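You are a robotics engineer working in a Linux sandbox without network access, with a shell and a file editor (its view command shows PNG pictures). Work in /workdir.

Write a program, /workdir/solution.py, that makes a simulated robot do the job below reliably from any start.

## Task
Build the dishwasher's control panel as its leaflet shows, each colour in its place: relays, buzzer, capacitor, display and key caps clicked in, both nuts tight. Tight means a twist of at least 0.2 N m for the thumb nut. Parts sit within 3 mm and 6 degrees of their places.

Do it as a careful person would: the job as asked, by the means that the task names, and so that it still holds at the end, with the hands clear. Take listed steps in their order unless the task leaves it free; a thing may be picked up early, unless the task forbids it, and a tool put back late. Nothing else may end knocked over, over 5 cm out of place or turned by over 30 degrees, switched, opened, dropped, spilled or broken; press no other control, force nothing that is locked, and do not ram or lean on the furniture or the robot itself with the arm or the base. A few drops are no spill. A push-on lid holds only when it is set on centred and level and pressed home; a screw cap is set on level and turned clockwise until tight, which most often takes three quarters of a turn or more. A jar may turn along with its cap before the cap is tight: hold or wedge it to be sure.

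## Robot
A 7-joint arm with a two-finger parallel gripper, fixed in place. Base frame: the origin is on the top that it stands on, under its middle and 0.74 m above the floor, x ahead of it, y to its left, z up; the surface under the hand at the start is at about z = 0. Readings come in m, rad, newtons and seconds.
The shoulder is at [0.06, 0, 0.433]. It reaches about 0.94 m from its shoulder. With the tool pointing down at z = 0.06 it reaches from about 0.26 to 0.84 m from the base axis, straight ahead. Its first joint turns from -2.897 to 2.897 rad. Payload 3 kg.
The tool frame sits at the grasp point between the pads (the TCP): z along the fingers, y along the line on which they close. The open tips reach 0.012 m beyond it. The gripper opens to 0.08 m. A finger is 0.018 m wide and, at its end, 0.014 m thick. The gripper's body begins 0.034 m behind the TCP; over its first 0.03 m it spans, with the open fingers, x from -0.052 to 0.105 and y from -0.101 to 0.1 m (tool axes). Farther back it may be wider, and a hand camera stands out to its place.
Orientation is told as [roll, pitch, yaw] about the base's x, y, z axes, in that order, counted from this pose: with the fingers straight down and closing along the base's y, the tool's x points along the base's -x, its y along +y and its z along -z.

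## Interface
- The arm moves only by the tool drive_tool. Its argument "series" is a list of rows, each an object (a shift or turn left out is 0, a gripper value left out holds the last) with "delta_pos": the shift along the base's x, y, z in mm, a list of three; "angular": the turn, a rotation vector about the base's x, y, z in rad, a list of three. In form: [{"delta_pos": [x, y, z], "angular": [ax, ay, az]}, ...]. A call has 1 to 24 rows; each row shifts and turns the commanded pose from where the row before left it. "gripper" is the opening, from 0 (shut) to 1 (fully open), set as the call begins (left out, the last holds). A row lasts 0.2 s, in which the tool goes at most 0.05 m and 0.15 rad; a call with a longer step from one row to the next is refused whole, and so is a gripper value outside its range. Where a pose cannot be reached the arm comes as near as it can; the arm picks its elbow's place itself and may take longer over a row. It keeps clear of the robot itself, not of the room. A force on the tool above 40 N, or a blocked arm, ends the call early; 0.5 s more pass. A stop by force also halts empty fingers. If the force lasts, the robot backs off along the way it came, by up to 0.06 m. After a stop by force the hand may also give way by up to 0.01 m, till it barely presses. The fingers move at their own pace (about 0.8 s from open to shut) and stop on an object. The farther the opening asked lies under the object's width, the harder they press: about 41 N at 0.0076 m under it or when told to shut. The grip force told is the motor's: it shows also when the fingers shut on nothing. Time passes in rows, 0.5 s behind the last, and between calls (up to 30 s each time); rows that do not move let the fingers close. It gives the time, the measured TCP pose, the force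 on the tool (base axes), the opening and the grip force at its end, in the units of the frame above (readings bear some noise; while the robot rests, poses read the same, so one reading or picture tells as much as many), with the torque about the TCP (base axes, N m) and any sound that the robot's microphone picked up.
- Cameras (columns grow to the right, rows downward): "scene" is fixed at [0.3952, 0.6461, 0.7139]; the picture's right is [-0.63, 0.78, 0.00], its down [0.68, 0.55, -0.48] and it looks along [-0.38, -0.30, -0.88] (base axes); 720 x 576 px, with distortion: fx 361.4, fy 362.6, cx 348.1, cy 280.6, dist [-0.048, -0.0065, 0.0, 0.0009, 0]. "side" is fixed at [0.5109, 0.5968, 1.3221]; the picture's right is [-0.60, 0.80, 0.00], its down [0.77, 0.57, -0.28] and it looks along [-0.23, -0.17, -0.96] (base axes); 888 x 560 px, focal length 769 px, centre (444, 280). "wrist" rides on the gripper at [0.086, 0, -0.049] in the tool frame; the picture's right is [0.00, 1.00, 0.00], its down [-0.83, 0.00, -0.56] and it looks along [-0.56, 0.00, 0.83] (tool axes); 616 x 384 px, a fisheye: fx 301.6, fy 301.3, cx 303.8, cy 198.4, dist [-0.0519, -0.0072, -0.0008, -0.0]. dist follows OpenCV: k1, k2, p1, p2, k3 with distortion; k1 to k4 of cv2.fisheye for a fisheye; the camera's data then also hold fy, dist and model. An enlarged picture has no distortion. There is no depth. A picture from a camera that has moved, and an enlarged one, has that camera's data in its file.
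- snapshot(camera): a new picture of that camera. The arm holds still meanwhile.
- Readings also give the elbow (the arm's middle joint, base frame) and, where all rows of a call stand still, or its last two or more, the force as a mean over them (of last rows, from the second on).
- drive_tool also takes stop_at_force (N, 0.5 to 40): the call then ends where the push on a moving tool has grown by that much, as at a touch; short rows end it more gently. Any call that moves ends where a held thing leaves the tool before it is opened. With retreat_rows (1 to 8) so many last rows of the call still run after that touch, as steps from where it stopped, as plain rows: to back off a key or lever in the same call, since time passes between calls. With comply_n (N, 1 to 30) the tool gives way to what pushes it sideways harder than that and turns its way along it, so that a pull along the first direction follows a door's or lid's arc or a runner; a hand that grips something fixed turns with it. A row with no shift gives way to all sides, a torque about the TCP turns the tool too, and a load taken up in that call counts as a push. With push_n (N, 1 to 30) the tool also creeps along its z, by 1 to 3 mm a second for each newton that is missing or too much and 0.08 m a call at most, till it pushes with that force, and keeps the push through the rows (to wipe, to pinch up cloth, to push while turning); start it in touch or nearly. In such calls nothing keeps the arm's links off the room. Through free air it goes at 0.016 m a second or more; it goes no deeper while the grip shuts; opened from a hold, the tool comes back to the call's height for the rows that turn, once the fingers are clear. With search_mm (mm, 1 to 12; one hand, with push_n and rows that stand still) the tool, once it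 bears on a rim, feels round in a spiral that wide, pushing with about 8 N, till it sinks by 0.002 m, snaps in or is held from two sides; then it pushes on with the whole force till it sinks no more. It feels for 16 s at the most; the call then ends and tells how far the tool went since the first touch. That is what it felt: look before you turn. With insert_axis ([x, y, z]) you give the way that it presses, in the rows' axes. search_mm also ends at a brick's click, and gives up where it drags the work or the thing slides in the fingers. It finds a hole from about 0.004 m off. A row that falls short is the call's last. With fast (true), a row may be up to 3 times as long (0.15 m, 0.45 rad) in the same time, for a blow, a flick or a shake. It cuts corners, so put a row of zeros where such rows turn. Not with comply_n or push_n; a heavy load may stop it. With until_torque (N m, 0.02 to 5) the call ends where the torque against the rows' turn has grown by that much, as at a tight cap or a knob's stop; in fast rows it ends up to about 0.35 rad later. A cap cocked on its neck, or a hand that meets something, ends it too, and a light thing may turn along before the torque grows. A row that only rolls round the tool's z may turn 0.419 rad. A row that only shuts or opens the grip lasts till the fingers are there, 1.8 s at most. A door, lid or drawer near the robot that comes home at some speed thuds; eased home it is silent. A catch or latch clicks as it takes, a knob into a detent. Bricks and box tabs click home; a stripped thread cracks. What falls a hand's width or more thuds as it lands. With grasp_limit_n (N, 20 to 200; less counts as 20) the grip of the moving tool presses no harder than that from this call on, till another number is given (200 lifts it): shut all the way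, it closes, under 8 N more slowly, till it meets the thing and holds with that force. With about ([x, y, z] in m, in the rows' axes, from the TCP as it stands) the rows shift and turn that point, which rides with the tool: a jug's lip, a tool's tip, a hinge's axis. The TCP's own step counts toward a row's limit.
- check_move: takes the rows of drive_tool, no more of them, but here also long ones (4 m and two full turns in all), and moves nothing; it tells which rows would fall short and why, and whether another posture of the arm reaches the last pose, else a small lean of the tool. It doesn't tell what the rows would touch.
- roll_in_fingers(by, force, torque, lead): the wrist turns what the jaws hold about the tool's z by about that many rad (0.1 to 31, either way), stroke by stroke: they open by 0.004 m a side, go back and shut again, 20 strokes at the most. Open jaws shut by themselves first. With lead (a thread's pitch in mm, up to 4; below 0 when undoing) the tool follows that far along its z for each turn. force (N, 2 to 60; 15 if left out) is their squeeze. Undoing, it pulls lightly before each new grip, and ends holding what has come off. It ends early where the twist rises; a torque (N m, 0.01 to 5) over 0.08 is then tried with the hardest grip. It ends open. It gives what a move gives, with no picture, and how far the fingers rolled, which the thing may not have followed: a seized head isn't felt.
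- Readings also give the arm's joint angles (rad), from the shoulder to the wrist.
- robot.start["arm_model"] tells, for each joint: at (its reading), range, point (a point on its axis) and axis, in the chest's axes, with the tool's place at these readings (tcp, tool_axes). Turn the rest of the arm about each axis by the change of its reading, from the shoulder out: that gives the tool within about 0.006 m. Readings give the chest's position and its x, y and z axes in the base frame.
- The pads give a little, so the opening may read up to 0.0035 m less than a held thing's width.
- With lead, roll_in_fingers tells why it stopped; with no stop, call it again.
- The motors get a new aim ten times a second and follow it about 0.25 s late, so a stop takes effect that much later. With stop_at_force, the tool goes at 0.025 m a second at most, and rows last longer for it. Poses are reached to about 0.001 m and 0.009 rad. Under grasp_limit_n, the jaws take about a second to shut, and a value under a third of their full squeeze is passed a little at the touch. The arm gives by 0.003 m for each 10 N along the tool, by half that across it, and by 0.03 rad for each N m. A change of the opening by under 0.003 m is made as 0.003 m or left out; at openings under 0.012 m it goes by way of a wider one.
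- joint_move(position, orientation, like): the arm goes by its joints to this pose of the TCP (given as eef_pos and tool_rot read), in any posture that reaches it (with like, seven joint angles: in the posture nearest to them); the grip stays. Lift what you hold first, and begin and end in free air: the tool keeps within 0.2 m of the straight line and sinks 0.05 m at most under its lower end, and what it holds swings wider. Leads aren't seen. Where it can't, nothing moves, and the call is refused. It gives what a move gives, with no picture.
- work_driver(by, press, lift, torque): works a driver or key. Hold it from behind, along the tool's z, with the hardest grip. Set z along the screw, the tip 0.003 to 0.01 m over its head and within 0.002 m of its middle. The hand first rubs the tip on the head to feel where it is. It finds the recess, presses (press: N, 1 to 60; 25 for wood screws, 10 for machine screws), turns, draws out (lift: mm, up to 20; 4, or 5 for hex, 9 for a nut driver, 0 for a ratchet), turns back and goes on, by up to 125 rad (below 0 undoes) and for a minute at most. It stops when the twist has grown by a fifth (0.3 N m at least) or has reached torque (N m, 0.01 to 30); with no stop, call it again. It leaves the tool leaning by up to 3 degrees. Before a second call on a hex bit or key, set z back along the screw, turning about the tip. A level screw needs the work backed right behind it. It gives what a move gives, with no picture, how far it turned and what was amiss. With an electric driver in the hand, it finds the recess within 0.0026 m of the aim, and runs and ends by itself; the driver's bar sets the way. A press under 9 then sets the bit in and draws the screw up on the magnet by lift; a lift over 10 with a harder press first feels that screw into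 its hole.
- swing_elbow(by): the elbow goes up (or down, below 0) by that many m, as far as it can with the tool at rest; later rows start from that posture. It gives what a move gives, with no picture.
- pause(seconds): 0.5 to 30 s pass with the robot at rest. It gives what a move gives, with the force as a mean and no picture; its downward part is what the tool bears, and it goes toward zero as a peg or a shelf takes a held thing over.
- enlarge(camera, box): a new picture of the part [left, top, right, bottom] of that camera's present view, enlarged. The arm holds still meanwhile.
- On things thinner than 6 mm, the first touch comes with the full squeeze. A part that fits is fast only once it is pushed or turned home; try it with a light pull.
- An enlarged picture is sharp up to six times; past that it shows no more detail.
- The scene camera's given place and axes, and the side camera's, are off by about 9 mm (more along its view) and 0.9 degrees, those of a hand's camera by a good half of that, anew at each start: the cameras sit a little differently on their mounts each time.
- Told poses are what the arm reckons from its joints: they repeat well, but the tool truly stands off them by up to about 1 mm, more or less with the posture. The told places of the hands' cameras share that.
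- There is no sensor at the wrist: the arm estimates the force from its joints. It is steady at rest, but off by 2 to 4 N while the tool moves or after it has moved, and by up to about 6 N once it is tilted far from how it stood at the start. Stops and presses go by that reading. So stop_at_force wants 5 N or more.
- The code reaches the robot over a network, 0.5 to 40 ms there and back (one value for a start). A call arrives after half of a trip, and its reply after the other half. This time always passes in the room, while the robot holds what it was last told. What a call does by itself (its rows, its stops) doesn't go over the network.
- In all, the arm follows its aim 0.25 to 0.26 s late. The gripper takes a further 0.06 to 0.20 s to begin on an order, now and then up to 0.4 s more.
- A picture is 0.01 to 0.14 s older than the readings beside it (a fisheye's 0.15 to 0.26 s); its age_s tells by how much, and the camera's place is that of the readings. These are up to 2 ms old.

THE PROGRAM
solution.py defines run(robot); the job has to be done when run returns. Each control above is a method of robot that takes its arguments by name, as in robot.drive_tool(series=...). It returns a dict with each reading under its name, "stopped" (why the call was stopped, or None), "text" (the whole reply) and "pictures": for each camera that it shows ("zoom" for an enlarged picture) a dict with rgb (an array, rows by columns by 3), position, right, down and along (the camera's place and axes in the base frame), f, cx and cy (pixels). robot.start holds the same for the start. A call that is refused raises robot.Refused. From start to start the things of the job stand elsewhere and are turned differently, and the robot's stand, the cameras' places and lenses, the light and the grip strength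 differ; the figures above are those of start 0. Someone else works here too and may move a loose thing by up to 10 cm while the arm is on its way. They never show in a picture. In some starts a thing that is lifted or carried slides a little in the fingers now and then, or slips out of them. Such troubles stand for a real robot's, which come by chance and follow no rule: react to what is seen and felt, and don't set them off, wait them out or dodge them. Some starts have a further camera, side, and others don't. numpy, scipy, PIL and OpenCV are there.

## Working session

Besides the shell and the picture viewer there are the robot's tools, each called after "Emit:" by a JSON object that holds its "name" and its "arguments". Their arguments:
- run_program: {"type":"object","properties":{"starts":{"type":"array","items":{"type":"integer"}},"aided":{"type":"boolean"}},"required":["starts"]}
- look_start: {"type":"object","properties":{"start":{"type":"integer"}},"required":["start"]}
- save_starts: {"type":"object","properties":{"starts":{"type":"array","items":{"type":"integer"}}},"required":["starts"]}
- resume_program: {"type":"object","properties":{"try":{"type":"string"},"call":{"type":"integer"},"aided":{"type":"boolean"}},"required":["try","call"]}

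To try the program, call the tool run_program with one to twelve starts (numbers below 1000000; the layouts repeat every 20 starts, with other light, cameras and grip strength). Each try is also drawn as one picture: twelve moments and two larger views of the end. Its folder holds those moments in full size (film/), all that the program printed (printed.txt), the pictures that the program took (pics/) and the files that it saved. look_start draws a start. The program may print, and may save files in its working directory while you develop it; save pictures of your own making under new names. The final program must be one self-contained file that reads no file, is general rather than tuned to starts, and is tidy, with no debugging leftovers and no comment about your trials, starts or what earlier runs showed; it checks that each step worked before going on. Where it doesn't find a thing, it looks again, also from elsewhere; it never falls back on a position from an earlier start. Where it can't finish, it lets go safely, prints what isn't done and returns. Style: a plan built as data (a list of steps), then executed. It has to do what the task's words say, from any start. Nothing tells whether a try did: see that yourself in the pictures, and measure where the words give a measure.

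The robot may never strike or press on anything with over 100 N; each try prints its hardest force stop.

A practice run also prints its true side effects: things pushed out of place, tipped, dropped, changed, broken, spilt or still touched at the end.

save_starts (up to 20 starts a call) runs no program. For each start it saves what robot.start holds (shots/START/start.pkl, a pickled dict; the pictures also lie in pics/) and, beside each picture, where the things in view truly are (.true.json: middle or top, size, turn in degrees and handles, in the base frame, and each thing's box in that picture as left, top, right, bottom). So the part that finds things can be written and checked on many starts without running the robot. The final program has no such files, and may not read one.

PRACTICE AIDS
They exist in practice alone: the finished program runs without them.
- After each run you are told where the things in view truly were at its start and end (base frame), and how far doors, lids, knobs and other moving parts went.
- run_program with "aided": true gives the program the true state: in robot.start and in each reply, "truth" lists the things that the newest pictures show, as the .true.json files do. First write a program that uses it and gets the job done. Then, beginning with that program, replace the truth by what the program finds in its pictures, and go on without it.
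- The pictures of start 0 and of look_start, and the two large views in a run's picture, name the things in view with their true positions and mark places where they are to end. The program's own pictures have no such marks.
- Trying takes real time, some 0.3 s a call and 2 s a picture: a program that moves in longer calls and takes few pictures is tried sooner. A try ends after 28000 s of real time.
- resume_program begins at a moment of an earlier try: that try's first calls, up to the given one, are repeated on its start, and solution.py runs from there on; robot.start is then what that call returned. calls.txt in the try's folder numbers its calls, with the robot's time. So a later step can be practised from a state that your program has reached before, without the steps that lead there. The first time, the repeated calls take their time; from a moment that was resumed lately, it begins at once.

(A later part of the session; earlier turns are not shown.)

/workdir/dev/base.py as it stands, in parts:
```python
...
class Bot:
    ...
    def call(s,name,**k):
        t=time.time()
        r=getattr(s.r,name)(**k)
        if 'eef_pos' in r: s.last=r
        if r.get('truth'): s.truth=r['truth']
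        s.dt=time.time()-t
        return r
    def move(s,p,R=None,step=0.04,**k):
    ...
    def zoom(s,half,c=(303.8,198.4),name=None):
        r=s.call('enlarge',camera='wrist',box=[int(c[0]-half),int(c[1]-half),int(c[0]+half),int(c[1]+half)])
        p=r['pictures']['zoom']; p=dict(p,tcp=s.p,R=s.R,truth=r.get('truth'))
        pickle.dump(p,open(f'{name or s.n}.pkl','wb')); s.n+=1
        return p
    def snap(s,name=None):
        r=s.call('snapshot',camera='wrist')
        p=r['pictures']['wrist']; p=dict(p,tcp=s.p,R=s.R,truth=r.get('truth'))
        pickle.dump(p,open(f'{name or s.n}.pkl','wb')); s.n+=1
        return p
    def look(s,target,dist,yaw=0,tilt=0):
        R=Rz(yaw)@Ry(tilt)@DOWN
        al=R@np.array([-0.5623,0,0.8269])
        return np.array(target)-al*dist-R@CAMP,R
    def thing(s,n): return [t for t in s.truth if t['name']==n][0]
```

```bash
cd /workdir; cat > dev/mont.py <<'E'
import sys,pickle,cv2,numpy as np,glob
def mont(fs,out,cols=3,size=616):
    ims=[]
    for f in fs:
        im=pickle.load(open(f,'rb'))['rgb'][:,:,::-1].copy() if f.endswith('pkl') else cv2.imread(f)
        s=size/max(im.shape[:2]); im=cv2.resize(im,None,fx=s,fy=s,interpolation=cv2.INTER_AREA if s<1 else cv2.INTER_CUBIC)
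        cv2.putText(im,f.split('/')[-1],(4,14),0,0.5,(0,255,255),1)
        ims.append(im)
    H=max(i.shape[0] for i in ims); W=max(i.shape[1] for i in ims)
    rows=-(-len(ims)//cols); o=np.zeros((rows*H,min(cols,len(ims))*W,3),np.uint8)
    for k,i in enumerate(ims): o[k//cols*H:k//cols*H+i.shape[0],k%cols*W:k%cols*W+i.shape[1]]=i
    cv2.imwrite(out,o)
if __name__=='__main__':
    mont(sys.argv[4:],sys.argv[1],int(sys.argv[2]),int(sys.argv[3]))
E
R=runs/005_start0; python3 dev/mont.py pics/m1.png 3 616 $R/board0.pkl $R/board0_?.pkl $R/hous0.pkl $R/hous1.pkl;  python3 dev/mont.py pics/m2.png 3 616 $R/board1_?.pkl $R/hous0_?.pkl
```

```text
(no output)
```

View /workdir/pics/m1.png

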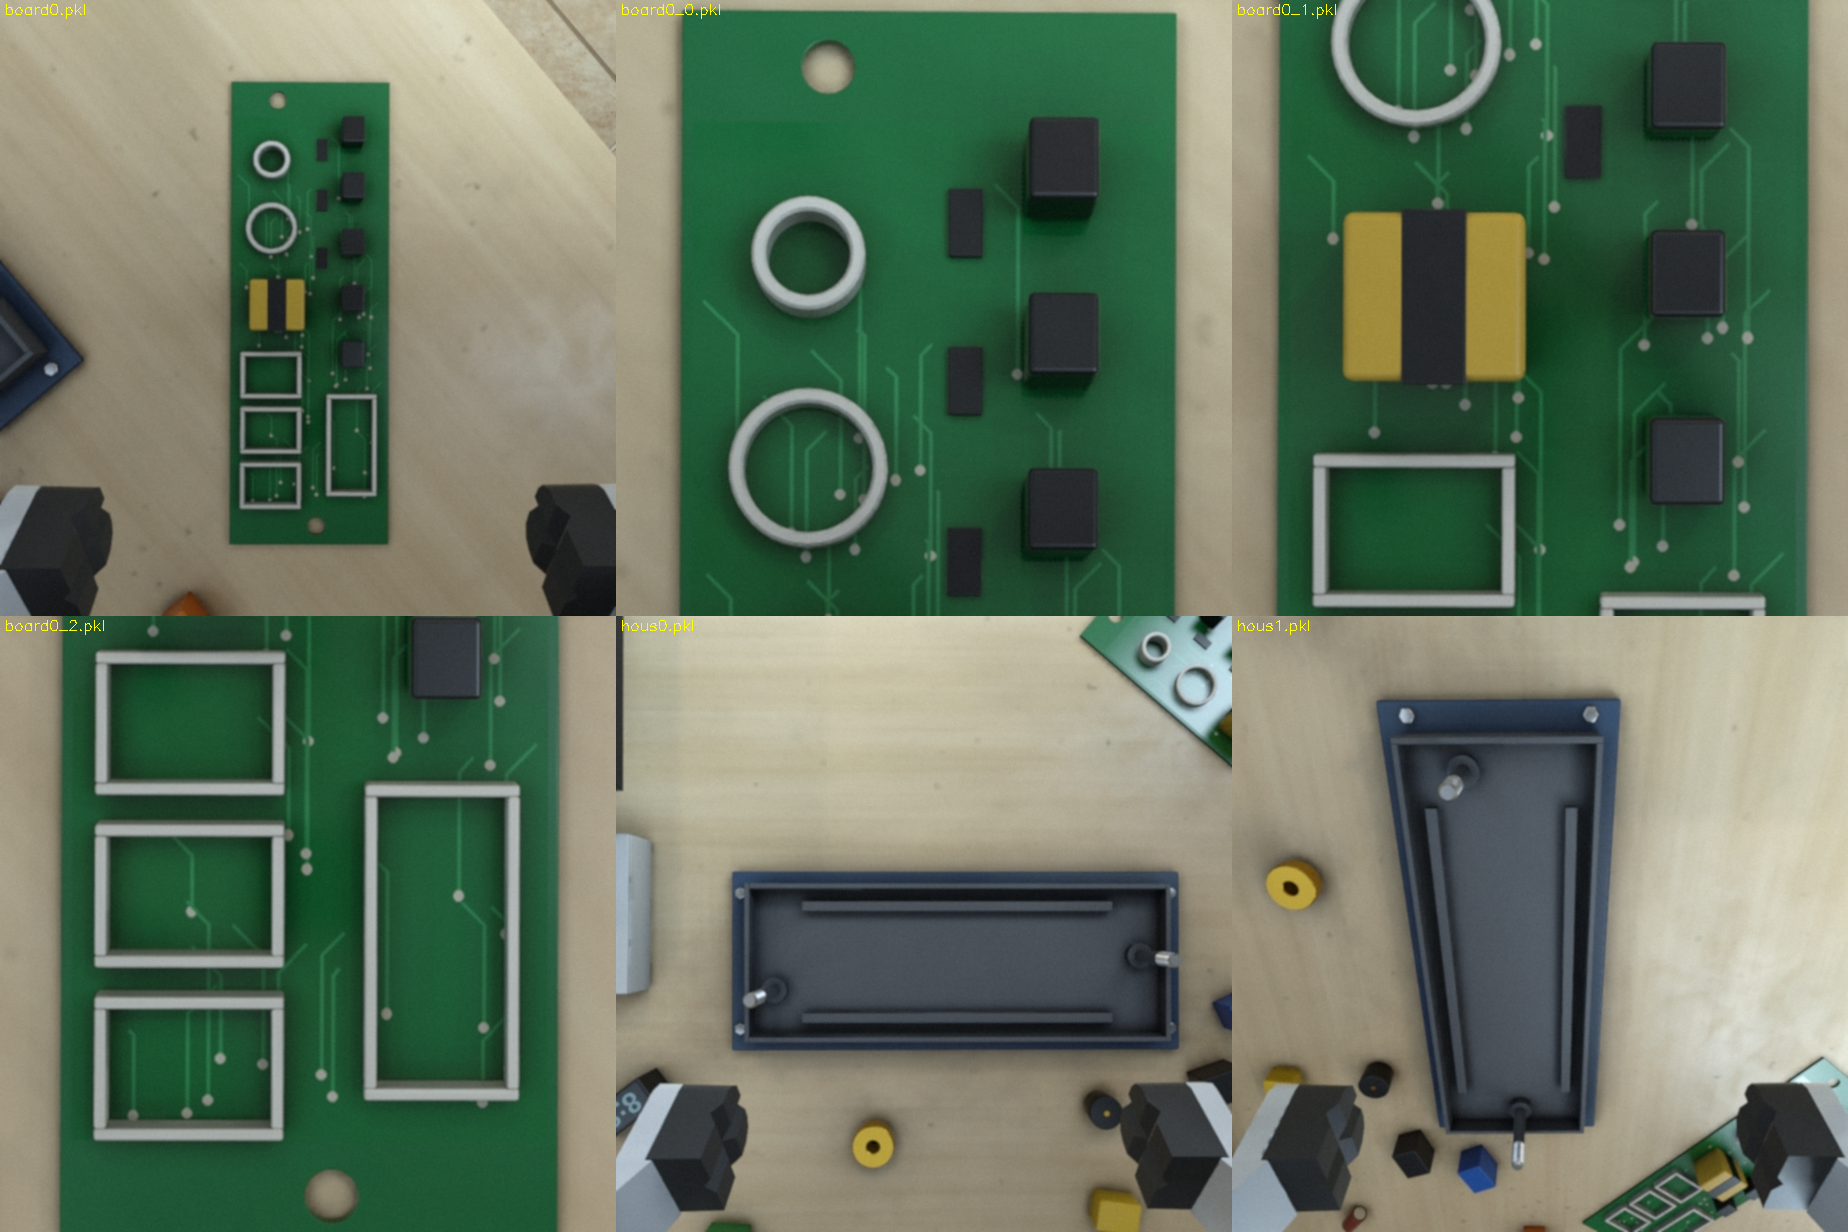

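View /workdir/pics/m2.png

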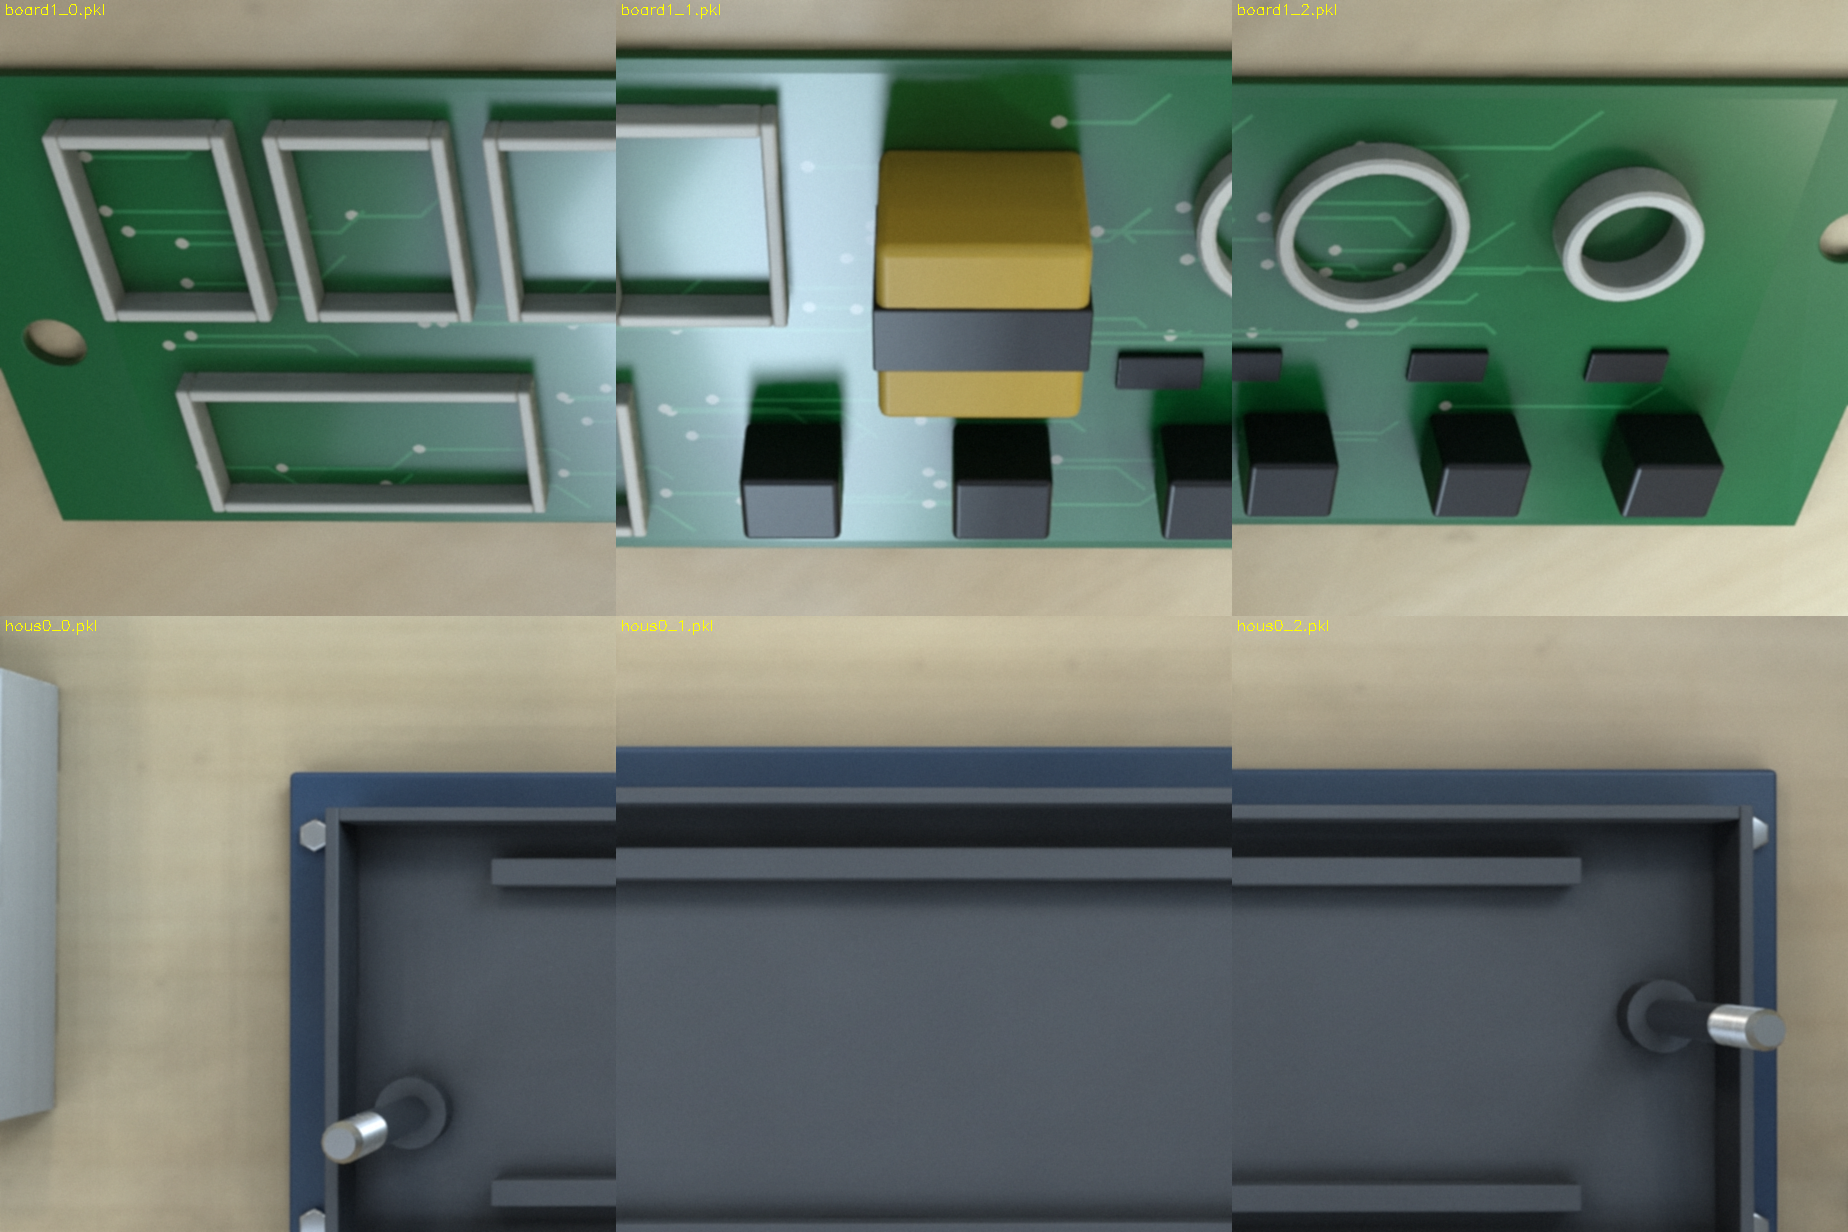

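```bash
cd /workdir; cat > solution.py <<'E'
import sys,os; sys.path.insert(0,'/workdir/dev')
from base import *
def run(robot):
    b=Bot(robot)
    def go(t,d,yaw,tilt):
        p,R=b.look(t,d,yaw,tilt); r=b.move(p,R); print(p,b.p,b.last['joint angles'],b.dt); return r
    def sc(name,box,cam='scene'):
        p=robot.enlarge(camera=cam,box=box)['pictures']['zoom']; pickle.dump(dict(p,tcp=b.p,R=b.R),open(name+'.pkl','wb'))
    sc('hand0',[370,0,570,200])
    for n,nm,ys in (('orange relay','relay',(0,1.5)),('brown capacitor','cap',(0,0.9,2.4)),('round buzzer','buz',(0.5,)),('yellow key cap','yel',(0,1.4,2.9))):
        t=b.thing(n); 
        for i,y in enumerate(ys):
            go(t['centre'],0.2,y,-0.1); b.zoom(35,name=f'{nm}{i}')
    go([0.363,0.345,0.008],0.22,1.57,0.0);b.zoom(35,name='nut0')
    go([0.338,0.185,0.012],0.22,1.57,0.0);b.zoom(50,name='disp0')
    go([0.38,0.121,0.008],0.22,1.0,0.0);b.zoom(35,name='red0')
    go([0.38,0.121,0.008],0.22,-2.0+np.pi,0.0)
    go([0.3,0.06,0.02],0.35,0,0.597)
    go([0.211,0.058,0.02],0.35,0,0.7);b.zoom(150,name='fas0');b.snap('fas_s')
    for i,c in enumerate([(220,198),(303,198),(390,198)]): b.zoom(50,c,name=f'fas0_{i}')
    go([0.211,0.058,0.02],0.35,-1.57,0.2);b.zoom(150,name='fas1');b.zoom(60,name='fas1z')
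    go([0.211,0.058,0.02],0.35,-2.0,0.0);b.zoom(150,name='fas2');b.zoom(60,name='fas2z');b.snap('fas2_s')
    sc('hand1',[100,0,500,400])
E
```

```text
(no output)
```

Emit:
{"name": "run_program", "arguments": {"starts": [0], "aided": true}}

```text
start 0: the program ran to its end; ended at 36 s after 41 calls; force stops 0; side effects: none; picture: runs/006_start0/film.png
truly, at the start (base frame, m): circuit board middle [0.071, 0.61, 0.012], turned -130.0 degrees; panel fascia middle [0.211, 0.058, 0.021], turned -90.0 degrees; black relay middle [0.324, 0.573, 0.011], turned 19.0 degrees; blue relay middle [0.275, 0.591, 0.011], turned 25.0 degrees; orange relay middle [0.231, 0.698, 0.011], turned -1.0 degrees; display module middle [0.338, 0.185, 0.012], turned -53.0 degrees; round buzzer middle [0.341, 0.497, 0.008], turned -146.0 degrees; brown capacitor middle [0.388, 0.663, 0.007], turned -128.0 degrees; red key cap middle [0.38, 0.121, 0.008], turned 151.0 degrees; white key cap middle [0.392, 0.037, 0.008], turned -149.0 degrees; yellow key cap middle [0.41, 0.505, 0.008], turned -8.0 degrees; purple key cap middle [0.465, 0.072, 0.008], turned -154.0 degrees; green key cap middle [0.429, 0.248, 0.008], turned 176.0 degrees; thumb nut middle [0.363, 0.345, 0.008], turned 86.0 degrees; thumb nut middle [0.532, 0.105, 0.008], turned 177.0 degrees
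truly, at the end (base frame, m): circuit board middle [0.071, 0.61, 0.012], turned -130.0 degrees; panel fascia middle [0.211, 0.058, 0.021], turned -90.0 degrees; black relay middle [0.324, 0.573, 0.011], turned 19.0 degrees; blue relay middle [0.275, 0.591, 0.011], turned 25.0 degrees; orange relay middle [0.231, 0.698, 0.011], turned -1.0 degrees; display module middle [0.338, 0.185, 0.012], turned -53.0 degrees; round buzzer middle [0.341, 0.497, 0.008], turned -146.0 degrees; brown capacitor middle [0.388, 0.663, 0.007], turned -128.0 degrees; red key cap middle [0.38, 0.121, 0.008], turned 151.0 degrees; white key cap middle [0.392, 0.037, 0.008], turned -149.0 degrees; yellow key cap middle [0.41, 0.505, 0.008], turned -8.0 degrees; purple key cap middle [0.465, 0.072, 0.008], turned -154.0 degrees; green key cap middle [0.429, 0.248, 0.008], turned 176.0 degrees; thumb nut middle [0.363, 0.345, 0.008], turned 86.0 degrees; thumb nut middle [0.532, 0.105, 0.008], turned 177.0 degrees; chipped impeller middle [0.203, -0.15, 0.011], turned -90.0 degrees
[0.1931 0.698  0.1242] [0.193  0.6984 0.1233] [1.682, 0.963, -0.346, 1.48, 0.272, 0.738, 1.274] 1.0088167190551758
[0.2283 0.6601 0.1242] [0.2285 0.6598 0.1248] [1.29, 0.813, 0.031, 1.723, -0.002, 0.508, -0.19] 1.126232385635376
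[0.3501 0.663  0.1202] [0.3509 0.6627 0.1206] [1.435, 0.993, -0.328, 1.428, 0.271, 0.733, 1.059] 1.2166740894317627
[0.3644 0.6333 0.1202] [0.3635 0.6334 0.1201] [1.232, 0.88, -0.117, 1.616, 0.126, 0.552, 0.154] 0.9511609077453613
[0.416  0.6374 0.1202] [0.4165 0.638  0.12  ] [0.855, 1.005, 0.248, 1.372, -0.164, 0.768, -1.299] 1.2668731212615967
[0.3077 0.4788 0.1212] [0.3072 0.4782 0.1209] [1.398, 0.572, -0.246, 2.271, 0.283, 0.237, 0.438] 1.4408509731292725
[0.3721 0.505  0.1212] [0.3725 0.505  0.1215] [1.431, 0.7, -0.374, 2.035, 0.37, 0.431, 0.801] 0.6031589508056641
[0.4036 0.4676 0.1212] [0.4035 0.4681 0.1219] [0.894, 0.618, 0.042, 2.129, 0.077, 0.304, -0.55] 1.1692099571228027
[0.4468 0.4959 0.1212] [0.4462 0.4952 0.1208] [0.538, 0.787, 0.367, 1.829, -0.297, 0.634, -1.843] 1.1929774284362793
[0.363  0.3073 0.1409] [0.363  0.3074 0.141 ] [0.733, 0.33, 0.044, 2.601, -0.082, 0.202, -0.71] 1.0927977561950684
[0.338  0.1473 0.1449] [0.3372 0.1471 0.1441] [0.422, 0.157, 0.033, 2.948, -0.113, 0.042, -1.005] 0.6792247295379639
[0.3596 0.0893 0.1409] [0.3611 0.089  0.142 ] [0.295, 0.169, 0.014, 2.948, 0.086, 0.024, -0.771] 0.6595535278320312
[0.3643 0.0867 0.1409] [0.3639 0.0872 0.1406] [0.309, 0.176, -0.026, 2.943, 0.002, 0.019, -0.866] 0.4584827423095703
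[0.3435 0.06   0.2811] [0.3441 0.0601 0.282 ] [0.424, -0.157, -0.274, 2.642, 0.056, 1.241, 0.134] 1.144096851348877
[0.2811 0.058  0.2753] [0.2806 0.0589 0.2744] [0.419, -0.246, -0.258, 2.78, 0.065, 1.286, 0.154] 0.6888339519500732
[0.211  0.1188 0.2776] [0.2464 0.0885 0.2765] [1.108, -1.351, -1.353, 3.03, -0.859, 1.393, 1.724] 1.3192849159240723
[0.2571 0.1588 0.2604] [0.246  0.089  0.2765] [1.11, -1.37, -1.356, 3.033, -0.874, 1.403, 1.747] 0.3675992488861084
```

```bash
cd /workdir; R=runs/006_start0; python3 dev/mont.py pics/m1.png 4 450 $R/relay?.pkl $R/cap?.pkl $R/buz0.pkl $R/yel?.pkl $R/nut0.pkl $R/disp0.pkl $R/red0.pkl;  python3 dev/mont.py pics/m2.png 3 616 $R/fas0.pkl $R/fas0_?.pkl $R/fas1.pkl $R/hand0.pkl
```

```text
(no output)
```

View /workdir/pics/m1.png

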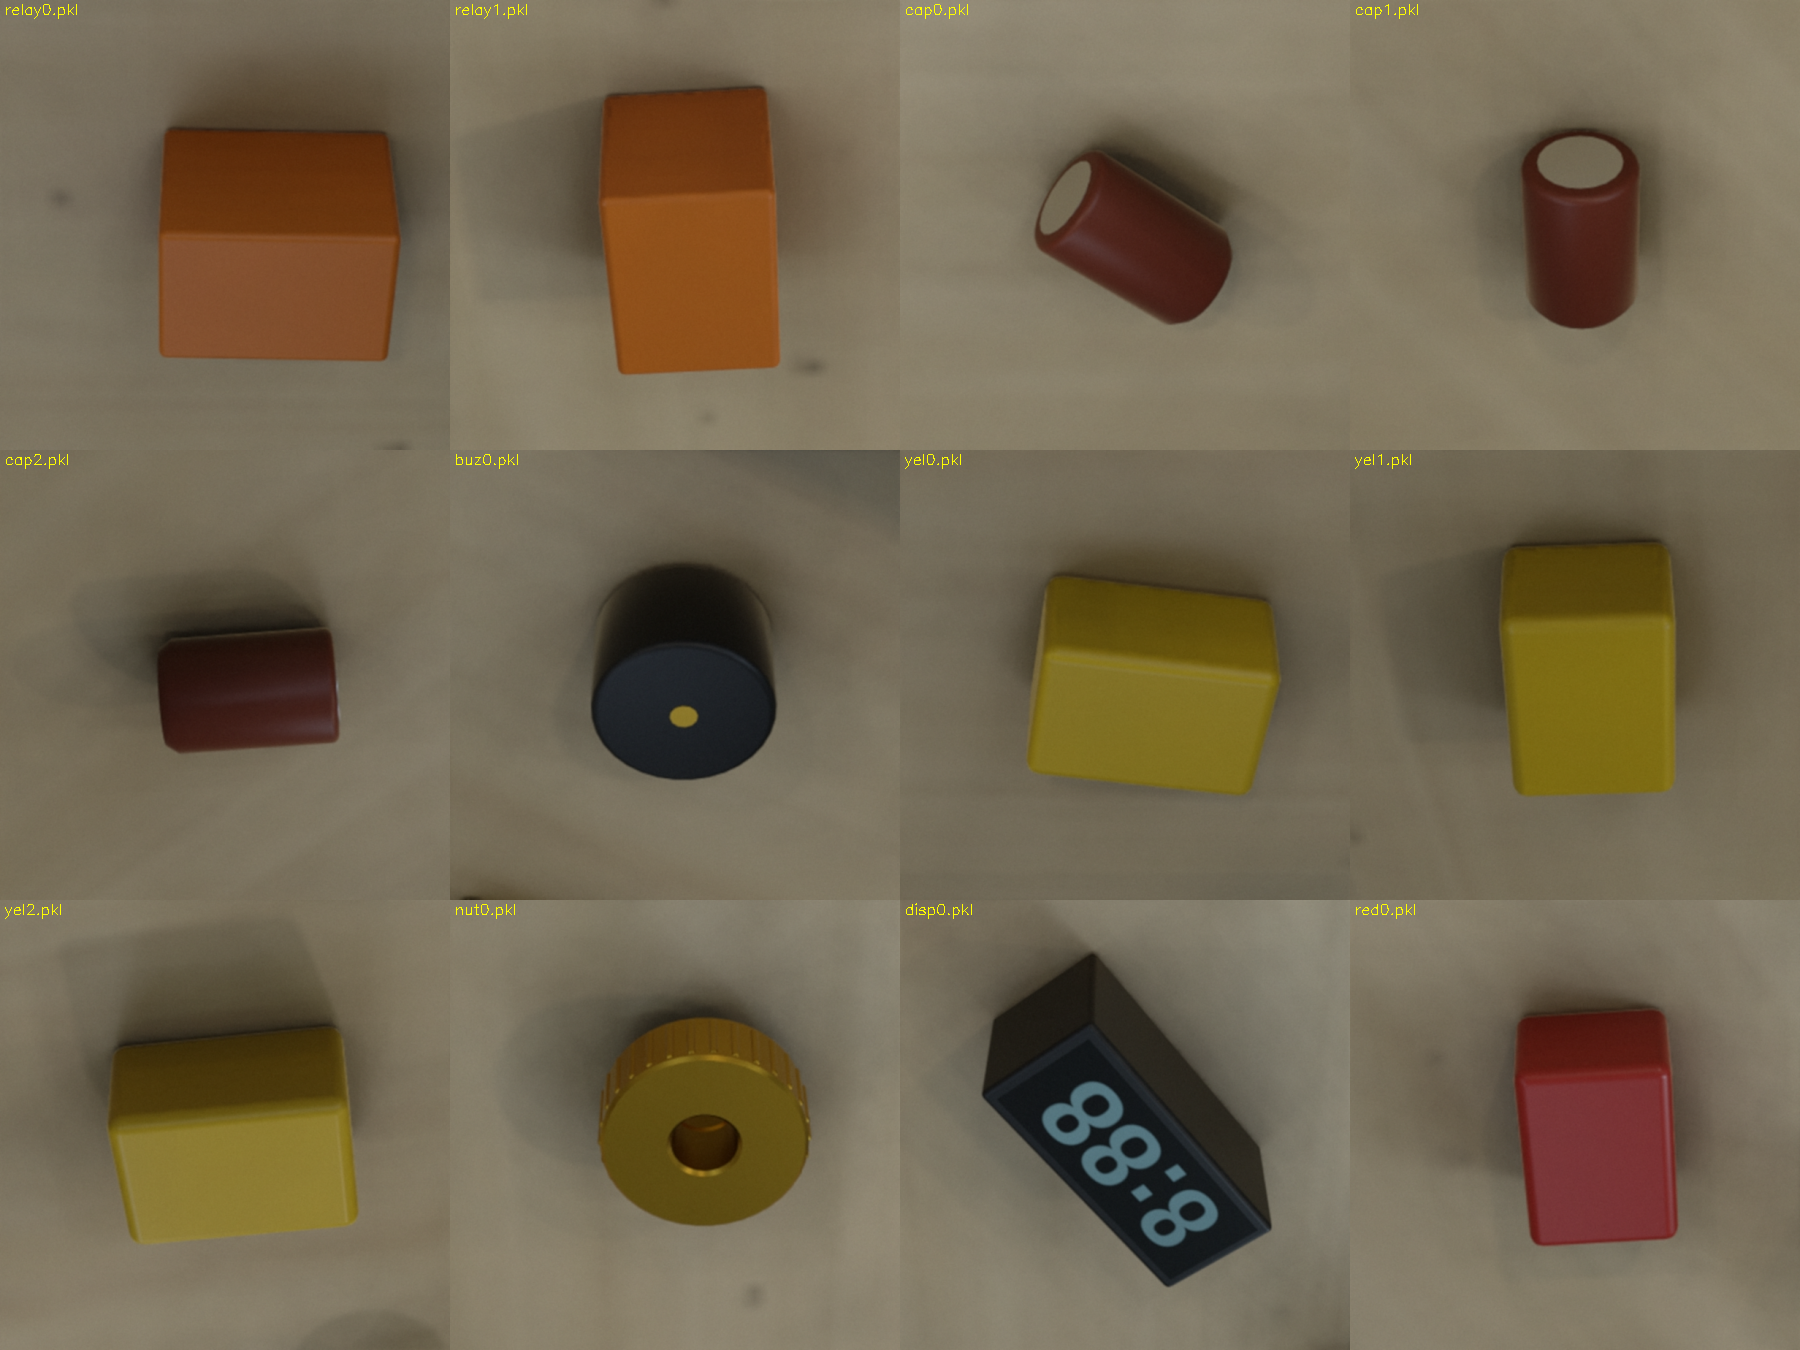

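View /workdir/pics/m2.png

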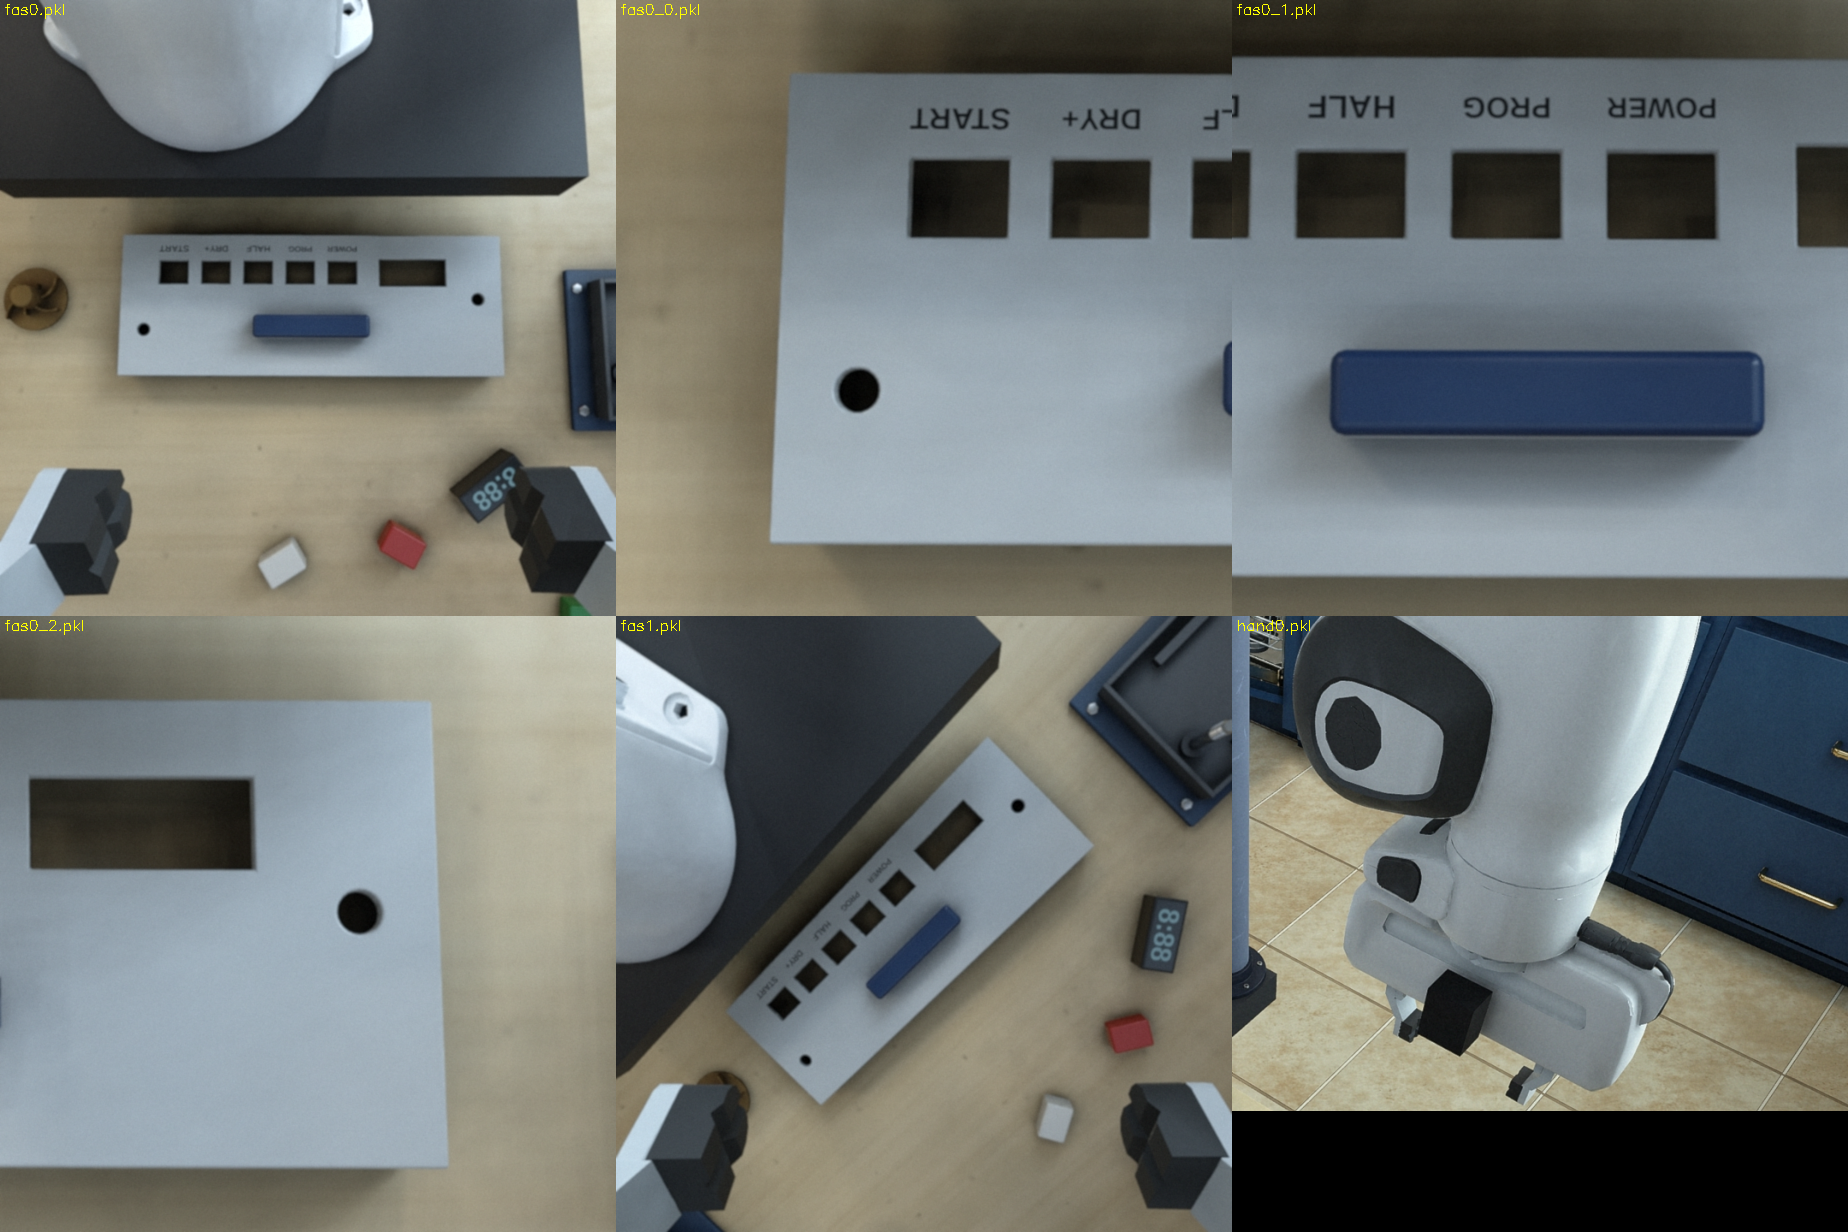

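```bash
cd /workdir; cat > dev/truth.py <<'E'
import json
def truth(i):
    t={}
    for c in ['scene','side','wrist']:
        for th in json.load(open(f'/workdir/shots/{i}/pics/000_{c}.true.json'))['things']:
            t[(th['name'],tuple(th['centre']))]=th
    return list(t.values())
E
python3 -c "
import sys; sys.path.insert(0,'dev')
from truth import *
for i in range(10,20):
    print(i,'; '.join('%s %.2f %.2f %d'%(t['name'].replace(' key cap','').replace(' ','')[:8],*t['centre'][:2],t['yaw'])+('T' if t['tilt'] else '') for t in truth(i)))
"
cat > solution.py <<'E'
import sys,os; sys.path.insert(0,'/workdir/dev')
from base import *
def run(robot):
    b=Bot(robot)
    def go(t,d,yaw,tilt):
        p,R=b.look(t,d,yaw,tilt); r=b.move(p,R); b.call('pause',seconds=0.5); return r
    def sc(name,box,cam='scene'):
        p=robot.enlarge(camera=cam,box=box)['pictures']['zoom']; pickle.dump(dict(p,tcp=b.p,R=b.R),open(name+'.pkl','wb'))
    t=[0.41,0.505,0.008]
    go(t,0.2,1.43,-0.3); b.zoom(30,name='yA')
    go(t,0.2,0,0)
    go(t,0.2,-1.3,-0.3); b.zoom(30,name='yB')
    go([0.3,0.45,0.02],0.3,0,0.2)
    # housing from several sides
    k=0
    for yaw,tilt in ((-0.7,0.1),(0,0.597),(0,0),(0.8,0.3),(1.57,0.597),(1.57,0.0),(2.4,0.1),(3.14,0.3),(3.14,-0.05)):
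        go([0.23,0.38,0.02],0.3,yaw,tilt); b.zoom(140,name=f'h{k}'); b.snap(f'hs{k}')
        for j,c in enumerate([(230,198),(378,198),(303,125),(303,260)]): b.zoom(70,c,name=f'h{k}_{j}')
        k+=1
    # pose repeatability
    for d in ([0.0005,0,0],[0,0.0005,0],[0,0,0.0005],[-0.001,0,0],[0,0,0],[0.0002,0,0],[0.0002,0,0],[0.0002,0,0],[0.0002,0,0]):
        p0=b.p; b.call('drive_tool',series=[dict(delta_pos=[x*1000 for x in d])]); p1=b.p; b.call('pause',seconds=0.5);print(d,(p1-p0)*1000,(b.p-p0)*1000,b.last['tool_rot'])
E
```

```text
10 circuitb 0.23 0.01 -90; panelfas 0.12 -0.64 -69; blackrel 0.36 -0.05 -46; bluerela 0.46 0.04 116; orangere 0.07 -0.15 103; displaym 0.41 -0.11 -74; roundbuz 0.14 -0.22 99; browncap 0.39 -0.43 63T; red 0.38 -0.64 51T; white 0.33 -0.48 56T; yellow 0.34 -0.16 168T; purple 0.37 -0.32 179T; green 0.42 -0.27 147T; thumbnut 0.36 -0.22 -64; thumbnut 0.25 -0.71 101; panellea 0.57 -0.30 -90
11 circuitb 0.27 0.12 32; panelfas -0.15 -0.30 -118; blackrel 0.44 -0.02 -97; bluerela 0.44 -0.17 112; orangere 0.55 -0.10 74; displaym 0.23 -0.37 -172; roundbuz 0.34 -0.23 43; browncap 0.36 -0.10 93T; red 0.28 -0.23 -76T; white 0.16 -0.54 -93T; yellow 0.04 -0.56 101T; purple 0.21 -0.63 40T; green 0.29 -0.29 -85T; thumbnut 0.16 -0.32 -117; thumbnut 0.14 -0.42 128; panellea 0.40 -0.40 -134
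12 circuitb 0.29 0.17 93; panelfas 0.16 -0.51 -108; blackrel 0.21 -0.00 -81; bluerela 0.34 -0.05 -6; orangere 0.39 -0.33 115; displaym 0.52 0.12 -22; roundbuz 0.46 0.11 -6; browncap 0.34 -0.10 -102T; red 0.36 -0.41 28T; white 0.28 -0.63 61T; yellow 0.30 -0.46 2T; purple 0.35 -0.27 18T; green 0.41 -0.23 -62T; thumbnut 0.33 -0.18 67; thumbnut 0.35 -0.47 -43; panellea 0.57 -0.20 -90
13 circuitb 0.41 0.11 -136; panelfas -0.12 -0.31 -145; blackrel 0.60 -0.13 46; bluerela 0.27 -0.03 -150; orangere 0.27 -0.31 -127; displaym 0.46 -0.14 64; roundbuz 0.37 -0.10 133; browncap 0.56 -0.08 -8T; red -0.05 -0.59 -51T; white 0.12 -0.36 134T; yellow 0.19 -0.37 -114T; purple 0.36 -0.24 166T; green 0.14 -0.48 126T; thumbnut 0.26 -0.22 -132; thumbnut 0.17 -0.54 142; panellea 0.40 -0.40 -135
14 circuitb 0.30 0.17 -129; panelfas -0.05 -0.29 -118; blackrel 0.45 -0.04 97; bluerela 0.54 0.23 -102; orangere 0.57 -0.05 -139; displaym 0.50 -0.02 -51; roundbuz 0.42 -0.09 -56; browncap 0.46 -0.16 176T; red 0.12 -0.52 -43T; white 0.15 -0.45 -57T; yellow 0.26 -0.22 140T; purple 0.34 -0.20 -142T; green 0.19 -0.29 107T; thumbnut 0.21 -0.39 -95; thumbnut 0.14 -0.27 -141
15 circuitb 0.15 0.38 -176; panelfas 0.16 -0.22 -91; blackrel 0.41 0.24 -34; bluerela 0.43 0.30 -168; displaym 0.18 0.50 -54; roundbuz 0.39 0.50 38; browncap 0.36 0.20 168T; red 0.26 -0.22 -59T; white 0.43 -0.04 -93T; yellow 0.34 -0.09 65T; purple 0.37 0.03 -7T; green 0.38 0.13 -18T; thumbnut 0.35 -0.23 157; thumbnut 0.25 -0.30 -6; panellea 0.57 0.09 -90
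16 circuitb 0.13 0.77 89; panelfas 0.20 0.03 -90; blackrel 0.38 0.43 128; bluerela 0.35 0.49 -44; orangere 0.39 0.62 19; displaym 0.12 0.40 -26; roundbuz 0.41 0.68 95; browncap 0.54 0.68 -6T; red 0.40 0.33 0T; white 0.40 0.18 6T; yellow 0.20 0.20 -35T; purple 0.42 0.38 23T; green 0.35 0.32 153T; thumbnut 0.51 0.06 -89; thumbnut 0.40 0.24 113
17 circuitb 0.28 0.01 136; panelfas -0.20 -0.37 -159; blackrel 0.43 -0.20 -127; bluerela 0.30 -0.30 28; orangere 0.49 -0.08 -8; displaym 0.32 -0.21 -9; roundbuz 0.25 -0.26 46; browncap 0.38 -0.11 151T; red 0.12 -0.43 35T; white 0.00 -0.71 -155T; yellow -0.01 -0.18 17T; purple 0.18 -0.44 153T; green 0.23 -0.30 169T; thumbnut 0.20 -0.35 -175; thumbnut 0.05 -0.53 -102; panellea 0.33 -0.47 -135
18 circuitb 0.25 0.07 -29; panelfas -0.10 -0.30 -118; blackrel 0.30 -0.26 -177; bluerela 0.50 -0.04 -123; orangere 0.27 -0.22 49; displaym 0.51 0.03 -52; roundbuz 0.44 0.13 -150; browncap 0.45 -0.14 -124T; red 0.04 -0.53 92T; white 0.03 -0.41 -163T; yellow 0.15 -0.33 -139T; purple 0.19 -0.39 90T; green 0.00 -0.46 -50T; thumbnut 0.20 -0.58 38; thumbnut 0.21 -0.31 -145; panellea 0.40 -0.40 -135
19 circuitb 0.15 0.82 -179; panelfas 0.37 -0.05 -175; blackrel 0.06 0.55 -61; bluerela 0.28 0.59 58; orangere 0.12 0.58 120; displaym 0.30 0.45 90; roundbuz 0.24 0.38 121; browncap 0.25 0.48 110T; red 0.24 0.07 -48T; white 0.24 0.28 -41T; yellow 0.30 0.38 114T; purple 0.33 0.13 -137T; green 0.33 0.32 4T; thumbnut 0.33 0.20 -153; thumbnut 0.26 0.20 66; panellea 0.47 0.35 -90
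```

Emit:
{"name": "run_program", "arguments": {"starts": [0], "aided": true}}

```text
start 0: the program ran to its end; ended at 57 s after 100 calls; force stops 0; side effects: none; picture: runs/007_start0/film.png
truly, at the start (base frame, m): circuit board middle [0.071, 0.61, 0.012], turned -130.0 degrees; panel fascia middle [0.211, 0.058, 0.021], turned -90.0 degrees; black relay middle [0.324, 0.573, 0.011], turned 19.0 degrees; blue relay middle [0.275, 0.591, 0.011], turned 25.0 degrees; orange relay middle [0.231, 0.698, 0.011], turned -1.0 degrees; display module middle [0.338, 0.185, 0.012], turned -53.0 degrees; round buzzer middle [0.341, 0.497, 0.008], turned -146.0 degrees; brown capacitor middle [0.388, 0.663, 0.007], turned -128.0 degrees; red key cap middle [0.38, 0.121, 0.008], turned 151.0 degrees; white key cap middle [0.392, 0.037, 0.008], turned -149.0 degrees; yellow key cap middle [0.41, 0.505, 0.008], turned -8.0 degrees; purple key cap middle [0.465, 0.072, 0.008], turned -154.0 degrees; green key cap middle [0.429, 0.248, 0.008], turned 176.0 degrees; thumb nut middle [0.363, 0.345, 0.008], turned 86.0 degrees; thumb nut middle [0.532, 0.105, 0.008], turned 177.0 degrees
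truly, at the end (base frame, m): circuit board middle [0.071, 0.61, 0.012], turned -130.0 degrees; panel fascia middle [0.211, 0.058, 0.021], turned -90.0 degrees; black relay middle [0.324, 0.573, 0.011], turned 19.0 degrees; blue relay middle [0.275, 0.591, 0.011], turned 25.0 degrees; orange relay middle [0.231, 0.698, 0.011], turned -1.0 degrees; display module middle [0.338, 0.185, 0.012], turned -53.0 degrees; round buzzer middle [0.341, 0.497, 0.008], turned -146.0 degrees; brown capacitor middle [0.388, 0.663, 0.007], turned -128.0 degrees; red key cap middle [0.38, 0.121, 0.008], turned 151.0 degrees; white key cap middle [0.392, 0.037, 0.008], turned -149.0 degrees; yellow key cap middle [0.41, 0.505, 0.008], turned -8.0 degrees; purple key cap middle [0.465, 0.072, 0.008], turned -154.0 degrees; green key cap middle [0.429, 0.248, 0.008], turned 176.0 degrees; thumb nut middle [0.363, 0.345, 0.008], turned 86.0 degrees; thumb nut middle [0.532, 0.105, 0.008], turned 177.0 degrees; panel leaflet middle [0.572, 0.4, 0.133], turned -90.0 degrees
[0.0005, 0, 0] [0. 0. 0.] [0. 0. 0.] [0.003, -0.051, -3.138]
[0, 0.0005, 0] [0. 0. 0.] [0. 0. 0.] [0.003, -0.051, -3.138]
[0, 0, 0.0005] [0. 0. 0.] [0. 0. 0.] [0.003, -0.051, -3.138]
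[-0.001, 0, 0] [-0.8  0.8 -0.1] [-0.8  0.7 -0.1] [0.003, -0.051, -3.138]
[0, 0, 0] [0.1 0.  0. ] [0. 0. 0.] [0.003, -0.051, -3.138]
[0.0002, 0, 0] [0. 0. 0.] [0. 0. 0.] [0.003, -0.051, -3.138]
[0.0002, 0, 0] [0. 0. 0.] [0.1 0.  0. ] [0.003, -0.051, -3.138]
[0.0002, 0, 0] [-0.1  0.   0. ] [-0.1  0.   0. ] [0.003, -0.051, -3.138]
[0.0002, 0, 0] [ 0.7 -0.7  0.2] [ 0.7 -0.6  0.2] [0.003, -0.051, -3.138]
```

```bash
cd /workdir
R=runs/007_start0; python3 dev/mont.py pics/m1.png 3 616 $R/yA.pkl $R/yB.pkl $R/h2.pkl $R/h2_0.pkl $R/h2_1.pkl $R/h5_2.pkl
```

```text
(no output)
```

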